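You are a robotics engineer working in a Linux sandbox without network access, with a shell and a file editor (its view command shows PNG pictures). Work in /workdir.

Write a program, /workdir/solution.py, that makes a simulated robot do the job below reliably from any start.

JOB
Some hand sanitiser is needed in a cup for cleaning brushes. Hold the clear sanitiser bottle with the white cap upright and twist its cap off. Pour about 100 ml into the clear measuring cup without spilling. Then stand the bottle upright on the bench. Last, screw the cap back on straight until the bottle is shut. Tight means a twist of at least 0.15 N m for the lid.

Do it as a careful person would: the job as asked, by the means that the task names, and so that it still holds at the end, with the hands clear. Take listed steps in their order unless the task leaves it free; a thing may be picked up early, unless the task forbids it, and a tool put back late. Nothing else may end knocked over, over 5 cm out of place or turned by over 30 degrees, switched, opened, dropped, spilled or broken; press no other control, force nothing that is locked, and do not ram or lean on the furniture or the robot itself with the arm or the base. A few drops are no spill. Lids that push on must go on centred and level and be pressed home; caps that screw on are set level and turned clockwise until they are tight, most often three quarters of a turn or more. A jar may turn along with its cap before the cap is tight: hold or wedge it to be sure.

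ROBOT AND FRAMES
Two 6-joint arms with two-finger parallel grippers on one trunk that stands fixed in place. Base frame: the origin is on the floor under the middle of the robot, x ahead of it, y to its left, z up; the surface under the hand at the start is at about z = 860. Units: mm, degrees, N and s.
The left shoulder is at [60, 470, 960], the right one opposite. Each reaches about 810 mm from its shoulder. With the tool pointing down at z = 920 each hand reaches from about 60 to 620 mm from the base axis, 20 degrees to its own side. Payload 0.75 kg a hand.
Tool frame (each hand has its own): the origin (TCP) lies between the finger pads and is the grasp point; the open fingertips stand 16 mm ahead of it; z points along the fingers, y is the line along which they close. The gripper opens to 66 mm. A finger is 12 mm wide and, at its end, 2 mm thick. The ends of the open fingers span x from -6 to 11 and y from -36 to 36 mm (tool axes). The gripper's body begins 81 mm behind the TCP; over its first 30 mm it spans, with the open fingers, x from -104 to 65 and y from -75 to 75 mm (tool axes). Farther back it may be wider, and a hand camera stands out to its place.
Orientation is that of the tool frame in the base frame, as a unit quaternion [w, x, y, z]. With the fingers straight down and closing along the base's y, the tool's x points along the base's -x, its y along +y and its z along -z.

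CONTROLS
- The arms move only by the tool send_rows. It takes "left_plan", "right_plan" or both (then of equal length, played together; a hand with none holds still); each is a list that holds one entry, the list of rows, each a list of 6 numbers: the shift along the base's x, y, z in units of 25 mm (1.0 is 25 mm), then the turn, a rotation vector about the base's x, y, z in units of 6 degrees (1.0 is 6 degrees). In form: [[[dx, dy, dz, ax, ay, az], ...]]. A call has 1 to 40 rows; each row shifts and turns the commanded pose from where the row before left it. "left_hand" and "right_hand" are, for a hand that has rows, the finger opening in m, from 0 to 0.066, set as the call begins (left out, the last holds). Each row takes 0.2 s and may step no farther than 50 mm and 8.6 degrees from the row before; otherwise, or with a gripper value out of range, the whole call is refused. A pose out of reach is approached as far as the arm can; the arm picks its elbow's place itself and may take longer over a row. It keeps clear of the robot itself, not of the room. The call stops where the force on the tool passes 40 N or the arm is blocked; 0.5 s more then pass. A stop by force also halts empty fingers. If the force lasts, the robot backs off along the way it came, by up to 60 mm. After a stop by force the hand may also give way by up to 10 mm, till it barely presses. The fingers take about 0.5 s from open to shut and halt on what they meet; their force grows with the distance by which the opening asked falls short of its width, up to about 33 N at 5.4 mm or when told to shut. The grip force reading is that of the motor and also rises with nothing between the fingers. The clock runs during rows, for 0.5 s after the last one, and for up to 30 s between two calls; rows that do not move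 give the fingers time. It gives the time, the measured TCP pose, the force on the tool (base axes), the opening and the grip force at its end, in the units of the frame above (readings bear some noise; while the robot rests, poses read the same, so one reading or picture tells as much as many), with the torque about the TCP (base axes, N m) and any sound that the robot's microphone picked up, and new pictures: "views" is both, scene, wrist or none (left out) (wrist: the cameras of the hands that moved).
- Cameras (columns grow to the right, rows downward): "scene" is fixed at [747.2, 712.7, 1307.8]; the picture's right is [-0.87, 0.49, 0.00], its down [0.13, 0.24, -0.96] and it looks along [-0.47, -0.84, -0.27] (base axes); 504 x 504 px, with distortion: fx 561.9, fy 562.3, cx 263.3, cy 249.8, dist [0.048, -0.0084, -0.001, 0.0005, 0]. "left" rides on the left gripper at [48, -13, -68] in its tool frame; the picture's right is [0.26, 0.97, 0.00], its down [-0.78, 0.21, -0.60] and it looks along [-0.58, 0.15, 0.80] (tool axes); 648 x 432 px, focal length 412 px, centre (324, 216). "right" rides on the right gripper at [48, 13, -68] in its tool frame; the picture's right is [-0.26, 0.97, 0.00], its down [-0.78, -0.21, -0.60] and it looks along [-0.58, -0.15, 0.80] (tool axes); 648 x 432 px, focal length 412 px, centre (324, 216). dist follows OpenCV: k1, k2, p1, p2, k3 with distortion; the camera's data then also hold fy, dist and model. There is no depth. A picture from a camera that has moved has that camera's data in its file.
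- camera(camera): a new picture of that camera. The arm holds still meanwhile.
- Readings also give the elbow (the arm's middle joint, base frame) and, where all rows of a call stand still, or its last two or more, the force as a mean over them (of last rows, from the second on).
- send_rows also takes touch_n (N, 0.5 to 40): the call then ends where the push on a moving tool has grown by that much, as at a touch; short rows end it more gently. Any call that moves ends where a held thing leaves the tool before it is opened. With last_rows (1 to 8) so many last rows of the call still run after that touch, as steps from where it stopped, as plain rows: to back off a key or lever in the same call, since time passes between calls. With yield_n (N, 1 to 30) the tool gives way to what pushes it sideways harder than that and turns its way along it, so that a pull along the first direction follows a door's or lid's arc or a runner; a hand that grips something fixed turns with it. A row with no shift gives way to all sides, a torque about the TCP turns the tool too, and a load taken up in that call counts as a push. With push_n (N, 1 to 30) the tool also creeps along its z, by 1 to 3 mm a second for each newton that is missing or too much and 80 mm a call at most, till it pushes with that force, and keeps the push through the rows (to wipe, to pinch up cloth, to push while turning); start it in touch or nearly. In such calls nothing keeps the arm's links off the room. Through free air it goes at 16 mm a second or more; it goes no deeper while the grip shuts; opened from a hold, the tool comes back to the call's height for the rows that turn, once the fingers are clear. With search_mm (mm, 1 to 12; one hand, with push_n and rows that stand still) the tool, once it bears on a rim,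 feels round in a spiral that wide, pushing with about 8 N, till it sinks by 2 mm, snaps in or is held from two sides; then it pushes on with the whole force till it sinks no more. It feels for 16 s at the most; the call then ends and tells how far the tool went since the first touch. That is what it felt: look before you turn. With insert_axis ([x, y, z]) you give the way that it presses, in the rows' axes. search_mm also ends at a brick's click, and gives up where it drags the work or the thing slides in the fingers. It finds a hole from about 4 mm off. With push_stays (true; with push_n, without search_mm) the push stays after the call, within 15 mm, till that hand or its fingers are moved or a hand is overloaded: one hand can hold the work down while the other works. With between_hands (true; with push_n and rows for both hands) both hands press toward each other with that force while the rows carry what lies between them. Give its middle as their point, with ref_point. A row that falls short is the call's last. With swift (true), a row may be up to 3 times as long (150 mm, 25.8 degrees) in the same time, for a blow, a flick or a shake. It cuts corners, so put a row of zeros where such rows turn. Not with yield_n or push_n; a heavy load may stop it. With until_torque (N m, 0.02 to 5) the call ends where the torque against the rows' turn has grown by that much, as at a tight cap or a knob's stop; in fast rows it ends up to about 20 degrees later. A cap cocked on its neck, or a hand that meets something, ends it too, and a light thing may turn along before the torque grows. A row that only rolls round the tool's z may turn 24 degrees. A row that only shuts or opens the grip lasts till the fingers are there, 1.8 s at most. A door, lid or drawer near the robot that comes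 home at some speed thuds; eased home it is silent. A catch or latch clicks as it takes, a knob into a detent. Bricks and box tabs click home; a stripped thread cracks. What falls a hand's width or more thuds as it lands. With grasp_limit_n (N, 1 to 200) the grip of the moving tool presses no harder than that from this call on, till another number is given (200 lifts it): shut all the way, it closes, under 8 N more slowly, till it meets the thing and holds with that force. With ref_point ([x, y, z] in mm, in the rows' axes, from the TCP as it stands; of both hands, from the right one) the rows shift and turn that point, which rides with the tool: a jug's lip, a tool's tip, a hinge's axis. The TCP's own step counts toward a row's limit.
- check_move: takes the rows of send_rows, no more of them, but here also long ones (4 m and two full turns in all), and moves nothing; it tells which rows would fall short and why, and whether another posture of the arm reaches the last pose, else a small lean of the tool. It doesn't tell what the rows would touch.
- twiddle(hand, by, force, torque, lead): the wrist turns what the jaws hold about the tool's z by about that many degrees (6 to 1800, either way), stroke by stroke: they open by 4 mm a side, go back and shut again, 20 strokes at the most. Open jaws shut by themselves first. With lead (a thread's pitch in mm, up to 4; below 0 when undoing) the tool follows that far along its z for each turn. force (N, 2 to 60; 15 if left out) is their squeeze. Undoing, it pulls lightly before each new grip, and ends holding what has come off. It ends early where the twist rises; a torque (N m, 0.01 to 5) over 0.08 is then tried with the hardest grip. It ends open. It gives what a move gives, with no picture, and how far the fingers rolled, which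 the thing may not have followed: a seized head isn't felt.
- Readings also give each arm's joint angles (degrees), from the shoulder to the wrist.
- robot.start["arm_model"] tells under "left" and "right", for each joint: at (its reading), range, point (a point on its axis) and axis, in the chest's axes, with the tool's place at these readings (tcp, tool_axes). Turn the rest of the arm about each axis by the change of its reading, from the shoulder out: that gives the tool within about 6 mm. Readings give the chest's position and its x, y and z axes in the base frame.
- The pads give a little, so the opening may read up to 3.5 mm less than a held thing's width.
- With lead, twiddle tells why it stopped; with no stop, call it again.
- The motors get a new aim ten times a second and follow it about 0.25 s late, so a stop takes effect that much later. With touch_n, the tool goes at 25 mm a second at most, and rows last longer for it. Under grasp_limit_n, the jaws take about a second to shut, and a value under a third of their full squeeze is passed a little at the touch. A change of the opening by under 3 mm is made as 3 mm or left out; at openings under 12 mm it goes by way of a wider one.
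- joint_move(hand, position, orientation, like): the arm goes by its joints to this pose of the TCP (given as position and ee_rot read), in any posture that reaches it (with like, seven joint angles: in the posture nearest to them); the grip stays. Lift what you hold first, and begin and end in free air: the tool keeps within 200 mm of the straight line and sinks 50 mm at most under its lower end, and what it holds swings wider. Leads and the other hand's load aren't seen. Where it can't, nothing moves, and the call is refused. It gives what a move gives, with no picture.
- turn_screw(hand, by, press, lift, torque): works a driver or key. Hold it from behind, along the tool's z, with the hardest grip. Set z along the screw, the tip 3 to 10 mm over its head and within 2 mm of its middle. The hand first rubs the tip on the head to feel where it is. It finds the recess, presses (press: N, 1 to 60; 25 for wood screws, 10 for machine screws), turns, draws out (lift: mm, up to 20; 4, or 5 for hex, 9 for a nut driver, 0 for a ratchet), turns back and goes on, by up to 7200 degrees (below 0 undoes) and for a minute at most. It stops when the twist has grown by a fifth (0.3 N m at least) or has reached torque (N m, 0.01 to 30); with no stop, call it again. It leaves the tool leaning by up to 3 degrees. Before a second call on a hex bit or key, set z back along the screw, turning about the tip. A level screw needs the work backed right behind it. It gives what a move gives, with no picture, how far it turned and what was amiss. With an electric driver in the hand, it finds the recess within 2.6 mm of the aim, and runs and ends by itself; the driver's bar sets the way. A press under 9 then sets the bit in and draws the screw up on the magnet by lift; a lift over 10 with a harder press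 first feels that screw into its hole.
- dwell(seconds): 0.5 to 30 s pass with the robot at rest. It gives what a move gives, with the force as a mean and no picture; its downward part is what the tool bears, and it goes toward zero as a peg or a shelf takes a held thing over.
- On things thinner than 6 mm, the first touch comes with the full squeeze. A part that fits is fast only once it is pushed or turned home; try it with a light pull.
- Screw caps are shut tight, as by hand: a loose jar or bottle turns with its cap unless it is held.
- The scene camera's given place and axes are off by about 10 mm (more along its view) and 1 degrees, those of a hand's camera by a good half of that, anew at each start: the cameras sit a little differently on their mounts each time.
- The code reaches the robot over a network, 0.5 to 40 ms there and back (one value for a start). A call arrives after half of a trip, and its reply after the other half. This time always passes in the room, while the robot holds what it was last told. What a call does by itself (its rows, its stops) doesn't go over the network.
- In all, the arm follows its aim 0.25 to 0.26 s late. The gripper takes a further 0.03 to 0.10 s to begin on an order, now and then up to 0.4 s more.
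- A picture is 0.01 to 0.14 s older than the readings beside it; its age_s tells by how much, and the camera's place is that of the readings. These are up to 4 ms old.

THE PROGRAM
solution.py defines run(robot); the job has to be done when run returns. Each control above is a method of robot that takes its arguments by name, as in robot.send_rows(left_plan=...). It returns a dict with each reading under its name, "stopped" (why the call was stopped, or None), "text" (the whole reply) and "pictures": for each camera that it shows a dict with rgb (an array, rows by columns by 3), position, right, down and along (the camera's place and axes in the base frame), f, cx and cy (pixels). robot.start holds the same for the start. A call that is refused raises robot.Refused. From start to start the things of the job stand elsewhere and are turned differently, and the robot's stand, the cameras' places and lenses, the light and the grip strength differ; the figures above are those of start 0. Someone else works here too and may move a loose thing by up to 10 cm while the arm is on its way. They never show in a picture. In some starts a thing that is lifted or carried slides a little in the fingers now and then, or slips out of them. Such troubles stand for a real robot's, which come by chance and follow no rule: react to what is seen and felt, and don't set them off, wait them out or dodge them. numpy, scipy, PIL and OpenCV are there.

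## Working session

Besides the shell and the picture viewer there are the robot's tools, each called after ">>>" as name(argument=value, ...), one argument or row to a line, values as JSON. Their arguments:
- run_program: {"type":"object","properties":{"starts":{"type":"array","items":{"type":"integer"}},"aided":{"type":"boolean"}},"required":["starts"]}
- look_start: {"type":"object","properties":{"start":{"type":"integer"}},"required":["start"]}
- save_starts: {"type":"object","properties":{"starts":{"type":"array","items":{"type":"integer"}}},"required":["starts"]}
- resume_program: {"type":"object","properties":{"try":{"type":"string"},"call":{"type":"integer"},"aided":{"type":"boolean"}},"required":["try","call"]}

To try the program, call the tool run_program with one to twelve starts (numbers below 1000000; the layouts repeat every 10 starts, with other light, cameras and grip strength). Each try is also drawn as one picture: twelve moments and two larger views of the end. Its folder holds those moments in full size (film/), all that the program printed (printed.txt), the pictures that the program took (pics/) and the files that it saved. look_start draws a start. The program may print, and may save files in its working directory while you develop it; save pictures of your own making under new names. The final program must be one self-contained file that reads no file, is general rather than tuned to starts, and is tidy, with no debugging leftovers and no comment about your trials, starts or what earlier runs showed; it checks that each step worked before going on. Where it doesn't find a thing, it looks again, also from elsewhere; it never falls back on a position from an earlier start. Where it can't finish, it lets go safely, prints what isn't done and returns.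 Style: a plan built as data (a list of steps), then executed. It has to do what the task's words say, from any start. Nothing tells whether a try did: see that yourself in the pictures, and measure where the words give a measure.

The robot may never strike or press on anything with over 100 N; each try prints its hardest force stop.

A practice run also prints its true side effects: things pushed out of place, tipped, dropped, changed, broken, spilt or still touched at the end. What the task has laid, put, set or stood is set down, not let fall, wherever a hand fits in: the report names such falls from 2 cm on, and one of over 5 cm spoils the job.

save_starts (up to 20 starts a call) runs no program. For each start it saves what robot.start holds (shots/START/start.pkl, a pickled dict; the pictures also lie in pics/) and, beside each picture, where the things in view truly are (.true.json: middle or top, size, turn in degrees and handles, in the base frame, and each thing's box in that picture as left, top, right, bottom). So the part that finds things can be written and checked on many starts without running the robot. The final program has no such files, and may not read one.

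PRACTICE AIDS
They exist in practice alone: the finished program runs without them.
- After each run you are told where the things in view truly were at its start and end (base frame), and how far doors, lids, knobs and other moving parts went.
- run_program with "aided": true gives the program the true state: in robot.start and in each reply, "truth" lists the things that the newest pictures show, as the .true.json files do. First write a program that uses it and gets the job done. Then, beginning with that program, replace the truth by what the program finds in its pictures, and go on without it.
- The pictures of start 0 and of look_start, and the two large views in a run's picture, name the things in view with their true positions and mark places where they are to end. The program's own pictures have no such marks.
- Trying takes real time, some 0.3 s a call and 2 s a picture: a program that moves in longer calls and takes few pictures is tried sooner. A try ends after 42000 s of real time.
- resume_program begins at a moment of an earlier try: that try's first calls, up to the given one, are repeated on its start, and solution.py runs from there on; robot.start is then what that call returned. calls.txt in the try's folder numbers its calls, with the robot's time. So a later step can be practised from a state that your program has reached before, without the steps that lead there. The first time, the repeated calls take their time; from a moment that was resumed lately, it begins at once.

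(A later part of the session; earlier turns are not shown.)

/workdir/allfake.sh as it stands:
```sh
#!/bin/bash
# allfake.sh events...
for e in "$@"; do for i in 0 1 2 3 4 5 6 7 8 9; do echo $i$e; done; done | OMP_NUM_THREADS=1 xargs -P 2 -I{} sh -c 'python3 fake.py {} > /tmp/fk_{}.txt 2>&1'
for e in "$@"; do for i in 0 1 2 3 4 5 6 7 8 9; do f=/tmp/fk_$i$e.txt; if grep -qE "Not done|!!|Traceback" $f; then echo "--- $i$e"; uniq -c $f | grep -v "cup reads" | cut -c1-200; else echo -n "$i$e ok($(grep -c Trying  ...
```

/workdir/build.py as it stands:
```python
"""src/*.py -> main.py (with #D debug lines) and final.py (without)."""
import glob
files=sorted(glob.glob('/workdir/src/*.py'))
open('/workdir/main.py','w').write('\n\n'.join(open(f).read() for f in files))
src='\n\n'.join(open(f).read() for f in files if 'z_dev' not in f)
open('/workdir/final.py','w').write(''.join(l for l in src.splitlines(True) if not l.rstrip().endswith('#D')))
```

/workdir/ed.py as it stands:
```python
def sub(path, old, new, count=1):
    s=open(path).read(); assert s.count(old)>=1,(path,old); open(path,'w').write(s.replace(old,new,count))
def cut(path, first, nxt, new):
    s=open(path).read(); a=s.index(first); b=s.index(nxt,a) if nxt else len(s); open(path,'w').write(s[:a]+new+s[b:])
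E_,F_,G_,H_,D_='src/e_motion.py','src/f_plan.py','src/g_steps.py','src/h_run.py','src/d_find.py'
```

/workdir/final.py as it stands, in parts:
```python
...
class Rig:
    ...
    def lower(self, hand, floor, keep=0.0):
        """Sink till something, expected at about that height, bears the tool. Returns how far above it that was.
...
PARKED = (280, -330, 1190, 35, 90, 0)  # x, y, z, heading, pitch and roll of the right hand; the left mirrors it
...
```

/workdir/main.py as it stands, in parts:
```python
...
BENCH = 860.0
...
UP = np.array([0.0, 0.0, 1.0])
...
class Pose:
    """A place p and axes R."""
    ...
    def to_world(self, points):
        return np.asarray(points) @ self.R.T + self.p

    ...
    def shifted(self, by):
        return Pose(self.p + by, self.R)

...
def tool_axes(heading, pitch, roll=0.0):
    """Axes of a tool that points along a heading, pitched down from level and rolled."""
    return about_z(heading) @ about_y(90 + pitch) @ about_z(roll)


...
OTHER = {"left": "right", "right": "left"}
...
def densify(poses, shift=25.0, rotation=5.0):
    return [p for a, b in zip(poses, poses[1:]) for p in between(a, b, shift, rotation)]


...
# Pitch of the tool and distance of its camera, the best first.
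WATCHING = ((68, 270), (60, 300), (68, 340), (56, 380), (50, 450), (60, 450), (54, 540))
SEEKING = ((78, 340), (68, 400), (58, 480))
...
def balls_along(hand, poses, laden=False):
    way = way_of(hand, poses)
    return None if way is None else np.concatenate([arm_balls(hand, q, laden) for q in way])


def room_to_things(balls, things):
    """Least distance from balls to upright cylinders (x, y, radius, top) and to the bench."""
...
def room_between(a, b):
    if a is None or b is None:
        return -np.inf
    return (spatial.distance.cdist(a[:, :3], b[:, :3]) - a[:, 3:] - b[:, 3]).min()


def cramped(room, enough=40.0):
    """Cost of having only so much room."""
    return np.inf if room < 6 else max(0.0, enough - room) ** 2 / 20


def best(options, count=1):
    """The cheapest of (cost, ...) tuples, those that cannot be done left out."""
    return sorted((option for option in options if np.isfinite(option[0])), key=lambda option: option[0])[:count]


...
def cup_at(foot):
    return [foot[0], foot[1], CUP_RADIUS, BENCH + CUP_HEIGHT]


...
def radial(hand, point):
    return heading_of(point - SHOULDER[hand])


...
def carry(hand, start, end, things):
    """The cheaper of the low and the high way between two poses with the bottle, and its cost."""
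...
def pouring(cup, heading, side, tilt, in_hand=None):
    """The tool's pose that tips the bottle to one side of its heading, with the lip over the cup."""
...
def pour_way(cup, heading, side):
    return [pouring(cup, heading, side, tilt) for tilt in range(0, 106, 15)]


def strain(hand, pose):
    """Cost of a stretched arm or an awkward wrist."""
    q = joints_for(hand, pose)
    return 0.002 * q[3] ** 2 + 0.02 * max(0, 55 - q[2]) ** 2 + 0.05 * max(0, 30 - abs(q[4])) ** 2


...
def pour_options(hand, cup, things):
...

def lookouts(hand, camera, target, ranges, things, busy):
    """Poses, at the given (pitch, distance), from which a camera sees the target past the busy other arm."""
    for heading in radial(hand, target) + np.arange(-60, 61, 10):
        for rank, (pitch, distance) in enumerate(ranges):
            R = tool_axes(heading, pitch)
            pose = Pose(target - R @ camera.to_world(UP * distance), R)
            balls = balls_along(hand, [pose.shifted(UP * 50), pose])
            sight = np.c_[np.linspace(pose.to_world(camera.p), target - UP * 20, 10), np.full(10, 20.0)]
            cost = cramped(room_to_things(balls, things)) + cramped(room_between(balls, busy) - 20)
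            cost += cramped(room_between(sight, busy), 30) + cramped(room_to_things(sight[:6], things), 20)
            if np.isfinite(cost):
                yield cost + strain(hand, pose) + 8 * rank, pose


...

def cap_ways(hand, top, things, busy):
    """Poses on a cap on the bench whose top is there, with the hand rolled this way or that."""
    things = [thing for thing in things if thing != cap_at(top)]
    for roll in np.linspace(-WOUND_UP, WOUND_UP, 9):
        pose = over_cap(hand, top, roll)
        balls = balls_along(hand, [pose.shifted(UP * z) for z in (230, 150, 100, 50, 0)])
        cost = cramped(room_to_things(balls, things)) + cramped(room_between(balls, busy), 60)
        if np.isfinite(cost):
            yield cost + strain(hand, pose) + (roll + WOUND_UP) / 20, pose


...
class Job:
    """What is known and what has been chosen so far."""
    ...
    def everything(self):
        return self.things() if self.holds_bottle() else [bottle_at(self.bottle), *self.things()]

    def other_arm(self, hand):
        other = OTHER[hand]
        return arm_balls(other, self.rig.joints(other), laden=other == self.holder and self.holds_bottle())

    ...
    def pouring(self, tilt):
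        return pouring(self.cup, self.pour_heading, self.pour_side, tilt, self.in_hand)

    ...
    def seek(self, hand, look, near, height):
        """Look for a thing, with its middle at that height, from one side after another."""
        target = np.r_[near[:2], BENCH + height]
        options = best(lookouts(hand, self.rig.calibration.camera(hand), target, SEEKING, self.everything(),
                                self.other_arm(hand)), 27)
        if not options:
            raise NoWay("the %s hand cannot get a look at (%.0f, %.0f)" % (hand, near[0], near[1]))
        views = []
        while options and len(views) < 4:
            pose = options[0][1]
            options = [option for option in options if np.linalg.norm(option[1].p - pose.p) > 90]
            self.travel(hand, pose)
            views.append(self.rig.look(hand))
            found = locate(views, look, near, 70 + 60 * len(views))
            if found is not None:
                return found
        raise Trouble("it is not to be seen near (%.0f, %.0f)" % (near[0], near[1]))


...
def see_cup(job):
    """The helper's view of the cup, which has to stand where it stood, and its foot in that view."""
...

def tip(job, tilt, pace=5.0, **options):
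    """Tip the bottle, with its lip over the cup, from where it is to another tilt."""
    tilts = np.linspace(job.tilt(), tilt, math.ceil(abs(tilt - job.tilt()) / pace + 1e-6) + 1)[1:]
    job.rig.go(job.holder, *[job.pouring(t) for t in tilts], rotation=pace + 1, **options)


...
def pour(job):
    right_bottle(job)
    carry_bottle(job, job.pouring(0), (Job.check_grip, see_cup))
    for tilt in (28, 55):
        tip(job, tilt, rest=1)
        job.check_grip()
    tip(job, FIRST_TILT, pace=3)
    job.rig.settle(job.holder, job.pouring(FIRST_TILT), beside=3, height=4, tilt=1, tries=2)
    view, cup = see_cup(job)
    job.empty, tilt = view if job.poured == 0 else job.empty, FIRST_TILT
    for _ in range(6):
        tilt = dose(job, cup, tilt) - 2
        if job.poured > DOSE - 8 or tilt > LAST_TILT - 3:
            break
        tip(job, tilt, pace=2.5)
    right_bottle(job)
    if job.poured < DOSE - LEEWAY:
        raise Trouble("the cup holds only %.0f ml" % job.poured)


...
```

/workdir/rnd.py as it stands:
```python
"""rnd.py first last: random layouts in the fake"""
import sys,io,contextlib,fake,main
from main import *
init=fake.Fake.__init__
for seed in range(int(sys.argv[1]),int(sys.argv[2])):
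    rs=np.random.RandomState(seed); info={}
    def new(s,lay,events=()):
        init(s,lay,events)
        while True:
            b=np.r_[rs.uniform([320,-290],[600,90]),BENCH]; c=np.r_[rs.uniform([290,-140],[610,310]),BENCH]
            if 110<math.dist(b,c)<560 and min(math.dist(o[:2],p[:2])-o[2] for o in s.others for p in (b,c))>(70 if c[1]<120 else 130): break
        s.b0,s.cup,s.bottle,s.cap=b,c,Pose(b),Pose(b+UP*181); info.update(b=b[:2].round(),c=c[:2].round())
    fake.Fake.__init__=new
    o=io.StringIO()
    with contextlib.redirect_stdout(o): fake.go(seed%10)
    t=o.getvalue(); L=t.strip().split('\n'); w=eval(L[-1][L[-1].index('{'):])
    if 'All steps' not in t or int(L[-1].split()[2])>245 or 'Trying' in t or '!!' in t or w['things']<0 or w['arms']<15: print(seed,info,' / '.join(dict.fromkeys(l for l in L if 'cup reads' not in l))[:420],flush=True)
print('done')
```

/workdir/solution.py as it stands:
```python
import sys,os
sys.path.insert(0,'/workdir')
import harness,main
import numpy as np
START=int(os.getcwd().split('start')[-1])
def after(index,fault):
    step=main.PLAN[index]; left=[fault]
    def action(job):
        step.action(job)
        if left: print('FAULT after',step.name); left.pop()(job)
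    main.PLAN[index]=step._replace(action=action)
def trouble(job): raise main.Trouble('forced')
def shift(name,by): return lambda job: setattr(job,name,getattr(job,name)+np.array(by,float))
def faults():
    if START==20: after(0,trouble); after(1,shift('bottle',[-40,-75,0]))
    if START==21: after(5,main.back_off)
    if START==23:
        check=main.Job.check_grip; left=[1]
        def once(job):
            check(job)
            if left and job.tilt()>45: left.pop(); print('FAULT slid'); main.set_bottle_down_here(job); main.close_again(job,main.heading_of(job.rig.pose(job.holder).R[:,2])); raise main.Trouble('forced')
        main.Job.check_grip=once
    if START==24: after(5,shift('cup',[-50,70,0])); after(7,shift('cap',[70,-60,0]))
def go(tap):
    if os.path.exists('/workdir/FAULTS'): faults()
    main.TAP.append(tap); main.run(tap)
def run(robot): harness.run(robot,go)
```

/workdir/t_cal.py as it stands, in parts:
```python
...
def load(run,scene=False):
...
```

```bash
cd /workdir && python3 - <<'E'
from ed import *
sub(F_,'(56, 380), (50, 450), (60, 450), (54, 540))','(56, 380), (50, 450), (54, 540))')
cut(F_,'def lookouts','def cap_ways','''def line_of_sight(eye, target):
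    return np.c_[np.linspace(eye, target - UP * 20, 10), np.full(10, 20.0)]


def lookouts(hand, camera, target, ranges, things, busy, hiding):
    """Poses clear of the busy balls from which a camera sees the target past the hiding ones."""
    for heading in radial(hand, target) + np.arange(-60, 61, 10):
        for rank, (pitch, distance) in enumerate(ranges):
            R = tool_axes(heading, pitch)
            pose = Pose(target - R @ camera.to_world(UP * distance), R)
            sight = line_of_sight(pose.to_world(camera.p), target)
            cost = cramped(room_between(sight, hiding), 30) + cramped(room_to_things(sight[:6], things), 20)
            balls = balls_along(hand, [pose.shifted(UP * 50), pose]) if np.isfinite(cost) else None
            cost += cramped(room_to_things(balls, things)) + cramped(room_between(balls, busy) - 20)
            if np.isfinite(cost):
                yield cost + strain(hand, pose) + 8 * rank, pose


def pour_plans(hand, camera, start, cup, others):
    """Headings and sides to pour from, each with a pose from which the other hand, with that camera, watches."""
    things = [cup_at(cup), *others]
    for cost, heading, side in best(pour_options(hand, cup, others), 12):
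        carry_cost, way = carry(hand, start, pouring(cup, heading, side, 0), things)
        if np.isfinite(carry_cost):
            poses = [start] + densify([start, *way], 60, 20) + pour_way(cup, heading, side)[2:]
            balls = [balls_along(hand, [pose], laden=True) for pose in poses]
            busy, tipped = np.concatenate(balls), np.concatenate(balls[-4:])
            for own, watch in best(lookouts(OTHER[hand], camera, cup + UP * 45, WATCHING, things, busy, tipped)):
                yield cost + carry_cost + own, heading, side, watch


''')
sub(G_,'''        target = np.r_[near[:2], BENCH + height]
        options = best(lookouts(hand, self.rig.calibration.camera(hand), target, SEEKING, self.everything(),
                                self.other_arm(hand)), 27)
''','''        target, busy = np.r_[near[:2], BENCH + height], self.other_arm(hand)
        camera = self.rig.calibration.camera(hand)
        options = best(lookouts(hand, camera, target, SEEKING, self.everything(), busy, busy), 40)
''')
sub(G_,'''def tip(job''','''def check_cup(job):
    """Look at the cup unless the holder is in the way."""
    eye = job.rig.pose(job.helper).to_world(job.rig.calibration.camera(job.helper).p)
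    if room_between(line_of_sight(eye, job.cup + UP * 45), job.other_arm(job.helper)) > 15:
        see_cup(job)


def tip(job''')
sub(G_,'(Job.check_grip, see_cup)','(Job.check_grip, check_cup)')
E
python3 build.py; for s in 209 235; do python3 rnd.py $s $((s+1)); done | cut -c1-300; for i in 0 1 2 3 4 5 6 7 8 9; do python3 fake.py ${i}v | grep -E "hands [lr][ie]| pour -?[0-9]+\.|Trying|Trace|^$i t [0-9]" | cut -c1-170; done
```

```text
209 {'b': array([ 394., -277.]), 'c': array([606., 198.])} Trying to twist the cap off: neither hand has a clear way with the bottle. / Not done: twist the cap off; lay the cap down; pour 100 ml; stand the bottle on the bench; screw the cap on. / 9 t 142 calls 106 pics 29 cpu 33 vol 0 on True screw 
done
done
18 t25 hands right [300.  70. 860.] 66.03751102542182 False
34 t47 STEP stand the bottle where both hands reach it
75 t95 pour 49.59946351939399 1 [ 232.5  294.8 1002.6] [ 29.3 -23.4 -92.7]
0 t 213 calls 205 pics 83 cpu 16 vol 97 on True screw -2 [299.9  70.  860. ] {'things': (2, 151), 'arms': (21, 195), 'bench': (-5, 202), 'bottle': (-28, 33)}
18 t25 hands right [330. 100. 860.] 64.6538240580533 False
34 t47 STEP stand the bottle where both hands reach it
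79 t97 pour 61.655591237048206 -1 [ 536.7  204.6 1002.6] [  0.1 -37.5 -92.7]
1 t 214 calls 209 pics 85 cpu 12 vol 97 on True screw -2 [330. 100. 860.] {'things': (2, 101), 'arms': (21, 199), 'bench': (-5, 206), 'bottle': (-28, 33)}
18 t25 hands right [330. 100. 860.] 64.6538240580533 False
34 t47 STEP stand the bottle where both hands reach it
81 t99 pour 64.68557267709431 -1 [ 427.8  288.7 1002.6] [ -0.3 -37.5 -92.7]
2 t 211 calls 206 pics 83 cpu 11 vol 97 on True screw -2 [330. 100. 860.] {'things': (2, 100), 'arms': (21, 196), 'bench': (-5, 203), 'bottle': (-28, 33)}
18 t25 hands right [360. 130. 860.] 63.43494882292201 False
34 t47 STEP stand the bottle where both hands reach it
75 t95 pour 55.420613859825494 1 [ 183.4  362.  1002.6] [ 23.8 -29.  -92.7]
3 t 209 calls 200 pics 80 cpu 14 vol 97 on True screw -2 [360. 130. 860.] {'things': (2, 148), 'arms': (21, 190), 'bench': (-5, 197), 'bottle': (-28, 33)}
18 t25 hands left [ 360. -110.  860.] -62.65012421993013 False
34 t47 STEP stand the bottle where both hands reach it
55 t79 pour -53.41712385447795 1 [ 510.5 -157.  1002.6] [ -3.6  37.3 -92.7]
4 t 193 calls 181 pics 72 cpu 10 vol 97 on True screw -2 [ 360. -110.  860.] {'things': (2, 128), 'arms': (21, 171), 'bench': (-5, 178), 'bottle': (-28, 33)}
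18 t25 hands right [300.  70. 860.] 66.03751102542182 False
34 t47 STEP stand the bottle where both hands reach it
75 t94 pour 85.99600773934141 -1 [ 297.4  285.8 1002.6] [ 17.1 -33.3 -92.7]
5 t 209 calls 201 pics 80 cpu 10 vol 97 on True screw -2 [300.  70. 860.] {'things': (2, 94), 'arms': (21, 191), 'bench': (-5, 198), 'bottle': (-28, 33)}
18 t25 hands left [300. -80. 860.] -66.4252937980874 False
34 t47 STEP stand the bottle where both hands reach it
75 t94 pour -52.92840806454042 1 [ 507.3  -90.1 1005.7] [  9.6  55.1 -82.9]
6 t 218 calls 214 pics 88 cpu 8 vol 97 on True screw -2 [300. -80. 860.] {'things': (1, 156), 'arms': (21, 204), 'bench': (-5, 211), 'bottle': (-28, 33)}
18 t25 hands right [300.  70. 860.] 66.03751102542182 False
34 t47 STEP stand the bottle where both hands reach it
81 t101 pour 54.80274881607256 -1 [ 455.8  101.2 1002.6] [ -8.9 -36.4 -92.7]
7 t 213 calls 206 pics 83 cpu 14 vol 97 on True screw -2 [300.  70. 860.] {'things': (2, 100), 'arms': (21, 196), 'bench': (-5, 203), 'bottle': (-28, 33)}
18 t25 hands left [300. -80. 860.] -66.4252937980874 False
34 t47 STEP stand the bottle where both hands reach it
75 t94 pour -46.5928257327146 1 [ 482.   -59.9 1005.7] [ -8.   55.3 -82.9]
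8 t 216 calls 210 pics 86 cpu 7 vol 97 on True screw -2 [299.9 -80.  860. ] {'things': (2, 100), 'arms': (21, 200), 'bench': (-5, 207), 'bottle': (-28, 33)}
18 t25 hands left [270. -50. 860.] -68.00887008282287 False
34 t47 STEP stand the bottle where both hands reach it
73 t93 pour -47.9051319299143 1 [435.6 -42.4 992.2] [ -7.7  49.4 -86.6]
9 t 208 calls 203 pics 82 cpu 14 vol 97 on True screw -2 [270. -50. 860.] {'things': (2, 95), 'arms': (21, 193), 'bench': (-5, 200), 'bottle': (-28, 33)}
```

```bash
cd /workdir && python3 build.py && cp final.py solution.py && rm -rf bak/src_013 && cp -r src bak/src_013 && awk 'length>120{print FILENAME": "FNR}' final.py; python3 -m pyflakes final.py 2>&1 | head
```

```text
python3.13: No module named pyflakes
```

>>> run_program(
  starts=[40],
)

```text
start 40: the program ran to its end; ended at 244 s after 215 calls; force stops 0; side effects: none; picture: runs/013_start40/film.png
truly, at the start (base frame, mm): sanitiser bottle middle [448.0, -17.0, 949.0], turned -29.0 degrees; mixing cup middle [377.0, 217.0, 908.0], turned 45.0 degrees; pouring bench top [650.0, 100.0, 860.0], turned -90.0 degrees; lid middle [448.0, -17.0, 1033.0], turned -29.0 degrees
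truly, at the end (base frame, mm): sanitiser bottle middle [298.0, 65.0, 949.0], turned -17.0 degrees; mixing cup middle [377.0, 217.0, 908.0], turned 45.0 degrees; lid middle [298.0, 65.0, 1034.0], turned 34.0 degrees
truly, parts that move: turntable dial turns from 0 (shut) to 120 (open) degrees: 0 at the start, 0 to 0 on the way, 0 at the end; pouring turntable plate turns from 0 (shut) to 360 (open) degrees: -0 at the start, -0 to -0 on the way, -0 at the end; pouring bench b one drawer slides from 0 (shut) to 400 (open) mm: 0 at the start, 0 to 0 on the way, 0 at the end
Trying to screw the cap on: the cap does not sink onto the neck.
The cup reads 94 ml of the 100 wanted.
All steps are done.
```

View /workdir/runs/013_start40/film.png

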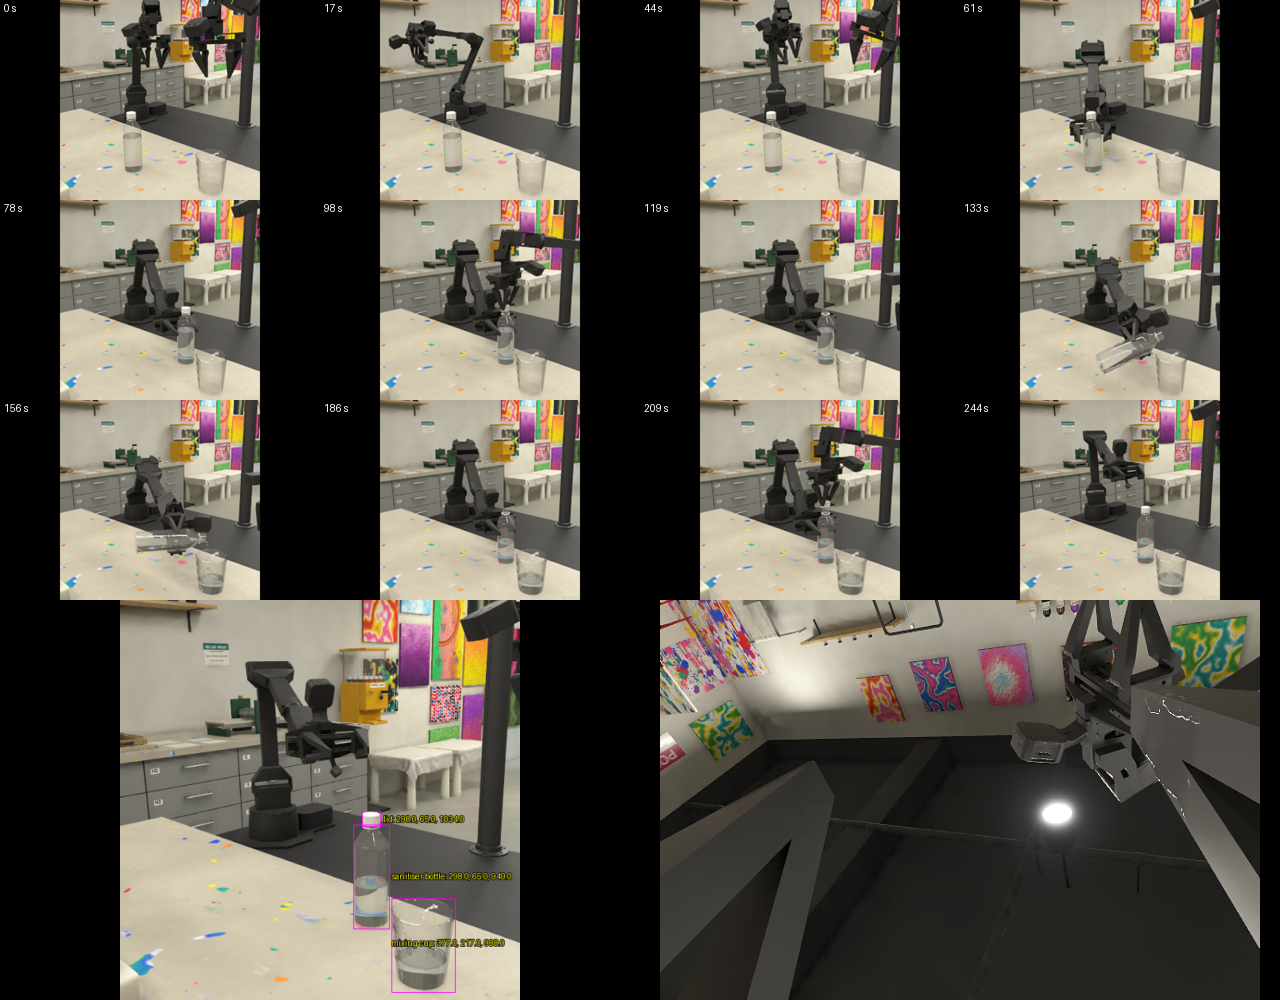

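```bash
cd /workdir && ls runs/013_start40 runs/013_start40/film; ls runs/013_start40/pics | wc -l; cat t29.py
```

```text
runs/013_start40:
calls.txt
film
film.png
pics
printed.txt
solution.py

runs/013_start40/film:
00_0s.png
01_17s.png
02_44s.png
03_61s.png
04_78s.png
05_98s.png
06_119s.png
07_133s.png
08_156s.png
09_186s.png
10_209s.png
11_244s.png
176
import sys,re
from dv import *
ims=[];lab=[]
for name in runs(sys.argv[1]):
    O=open(f'runs/{name}/out.txt').read().split('\n'); st=[l for l in O if ' still ' in l]
    if not st: continue
    R=Run(name); n=int(st[-1].split()[0]); v=R.view(n)
    l=[l for l in O if "['CUP']" in l and int(l.split()[0])<n][-1]; cup=np.array(re.findall(r'\[([-\d. ]+)\]',l)[0].split(),float)
    im=crop(v,cup+UP*45,100,130,3); ims.append(im); lab.append(name[-2:]+' '+st[-1].split()[-1][:5])
out(ims,5,lab)
```

```bash
cd /workdir && python3 - <<'E'
import cv2,numpy as np,glob,json
fs=sorted(glob.glob('runs/013_start40/film/*.png'))
ims=[cv2.imread(fs[k]) for k in (0,4,9,11)]; print([i.shape for i in ims])
cam=json.load(open(sorted(glob.glob('runs/013_start40/pics/*scene*.json'))[0])) if glob.glob('runs/013_start40/pics/*scene*.json') else None; print(cam)
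H=ims[0].shape[0]; s=H/200
def cr(im,cx,y0): 
    x=int(cx*s); y=int(y0*s); return cv2.resize(im[y:y+int(80*s),x-int(22*s):x+int(22*s)],None,fx=12/s,fy=12/s,interpolation=cv2.INTER_CUBIC)
cv2.imwrite('view/a.png',np.hstack([cr(ims[0],73,100),cr(ims[1],126,95),cr(ims[3],126,95)]))
E
ls runs/013_start40/pics | head; ls -la --time-style=full-iso runs/013_start40/pics | sed -n '2,8p;170,180p'
```

```text
[(400, 640, 3), (400, 640, 3), (400, 640, 3), (400, 640, 3)]
{'position': [916.0, 594.2, 1264.3], 'right': [-0.7, 0.7141, 0.0], 'down': [0.16, 0.1569, -0.9746], 'along': [-0.6959, -0.6822, -0.2241], 'f': 669.2, 'cx': 263.3, 'cy': 249.8, 'fy': 669.6, 'dist': [0.048, -0.0084, -0.001, 0.0005, 0], 'model': 'radial', 'age_s': 0.116}
000_left.json
000_left.png
000_right.json
000_right.png
000_scene.json
000_scene.png
003_left.json
003_left.png
004_right.json
004_right.png
drwxr-xr-x 2 agent agent   4096 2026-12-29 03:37:21.905228321 +0000 .
drwxr-xr-x 4 agent agent   4096 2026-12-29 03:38:42.828538659 +0000 ..
-rw-r--r-- 1 agent agent    196 1970-01-01 00:00:00.000000000 +0000 000_left.json
-rw-r--r-- 1 agent agent 337910 1970-01-01 00:00:00.000000000 +0000 000_left.png
-rw-r--r-- 1 agent agent    198 1970-01-01 00:00:00.000000000 +0000 000_right.json
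-rw-r--r-- 1 agent agent 298352 1970-01-01 00:00:00.000000000 +0000 000_right.png
-rw-r--r-- 1 agent agent    268 1970-01-01 00:00:00.000000000 +0000 000_scene.json
-rw-r--r-- 1 agent agent    198 1970-01-01 00:00:00.000000000 +0000 213_left.json
-rw-r--r-- 1 agent agent 312653 1970-01-01 00:00:00.000000000 +0000 213_left.png
-rw-r--r-- 1 agent agent    195 1970-01-01 00:00:00.000000000 +0000 219_right.json
-rw-r--r-- 1 agent agent 317294 1970-01-01 00:00:00.000000000 +0000 219_right.png
-rw-r--r-- 1 agent agent    199 1970-01-01 00:00:00.000000000 +0000 222_left.json
-rw-r--r-- 1 agent agent 311482 1970-01-01 00:00:00.000000000 +0000 222_left.png
-rw-r--r-- 1 agent agent    197 1970-01-01 00:00:00.000000000 +0000 235_left.json
-rw-r--r-- 1 agent agent 322833 1970-01-01 00:00:00.000000000 +0000 235_left.png
-rw-r--r-- 1 agent agent    193 1970-01-01 00:00:00.000000000 +0000 240_right.json
-rw-r--r-- 1 agent agent 317514 1970-01-01 00:00:00.000000000 +0000 240_right.png
```

View /workdir/view/a.png

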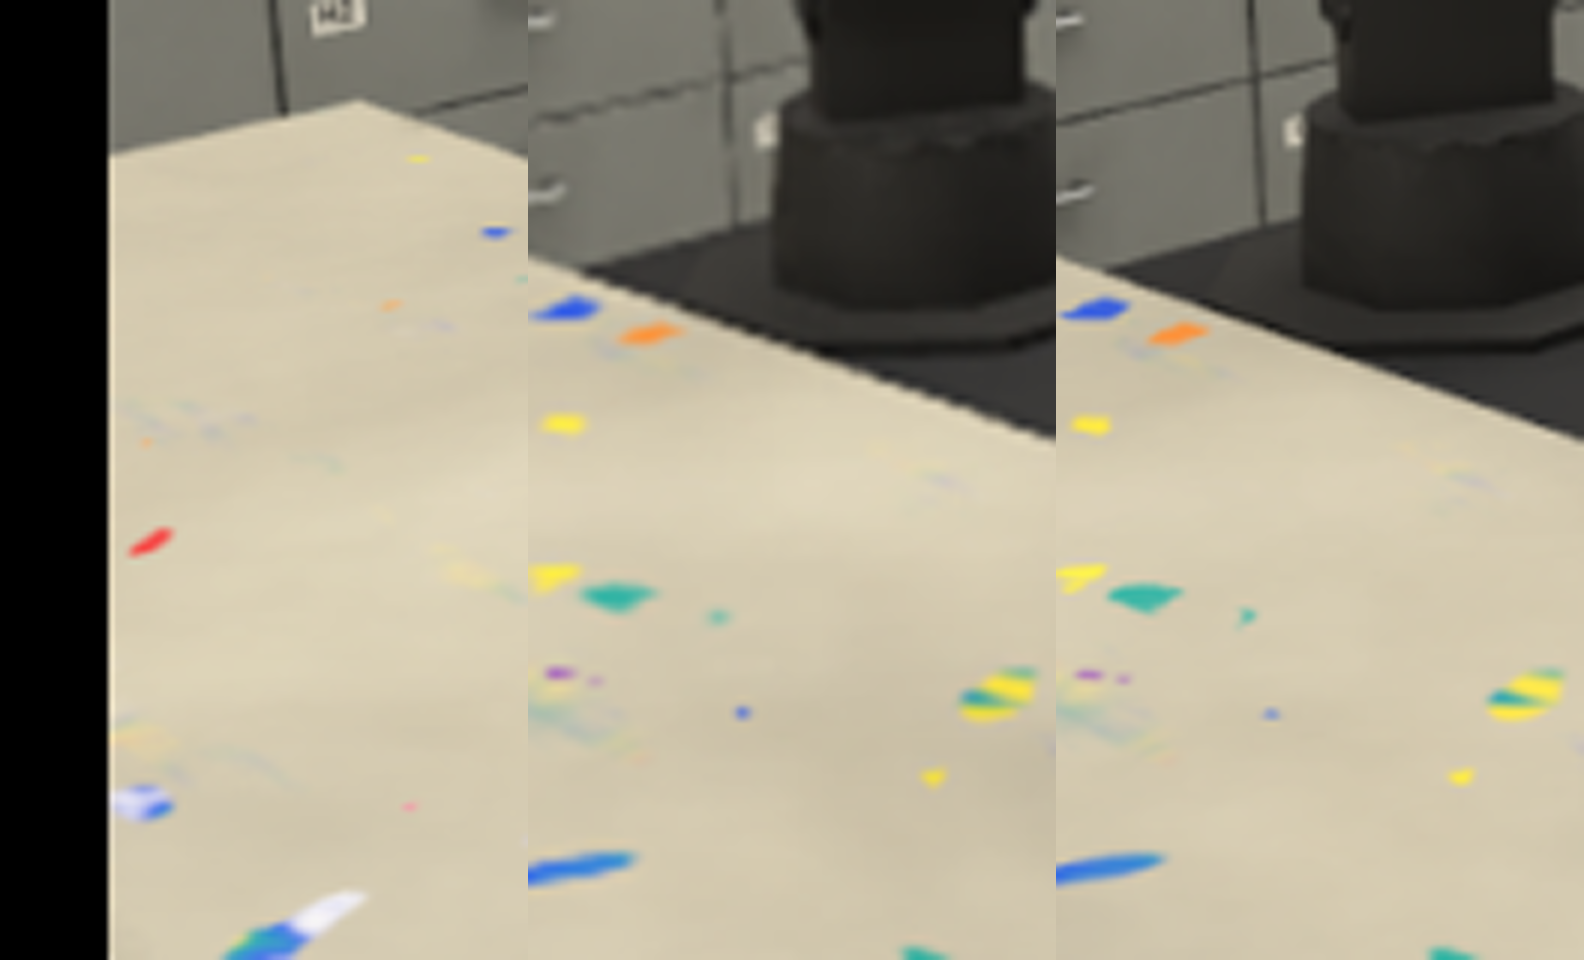

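```bash
cd /workdir && ls && cmp final.py solution.py && wc solution.py && nproc && uptime && df -h . | tail -1 && ls FAULTS 2>&1
```

```text
__pycache__
allfake.sh
bak
build.py
dev_solution.py
devlib.py
dv.py
ed.py
exp1.py
exp2.py
exp3.py
exp4.py
fake.py
final.py
fing.pkl
fing.py
fitm.py
harness.py
lg.py
lgs.py
main.py
mont.py
pics
plot.py
rnd.py
runs
sfm.py
shots
solution.py
src
start0
survey_design.py
survey_opt.py
t1.py
t10.py
t11.py
t12.py
t13.py
t14.py
t15.py
t16.py
t17.py
t18.py
t19.py
t2.py
t20.py
t21.py
t22.py
t23.npy
t23.py
t24.py
t25.py
t26.py
t27.py
t28.py
t29.py
t3.py
t30.py
t31.py
t32.py
t33.py
t34.py
t35.py
t36.py
t37.py
t38.py
t39.py
t4.py
t40.py
t41.py
t5.py
t6.py
t7.py
t8.py
t9.py
t_cal.py
tr.py
view
 1741 10029 79823 solution.py
2
 03:39:43 up  1:06,  0 users,  load average: 0.00, 0.00, 0.00
/dev/vda        252G  2.4G   79G   3% /
ls: cannot access 'FAULTS': No such file or directory
```

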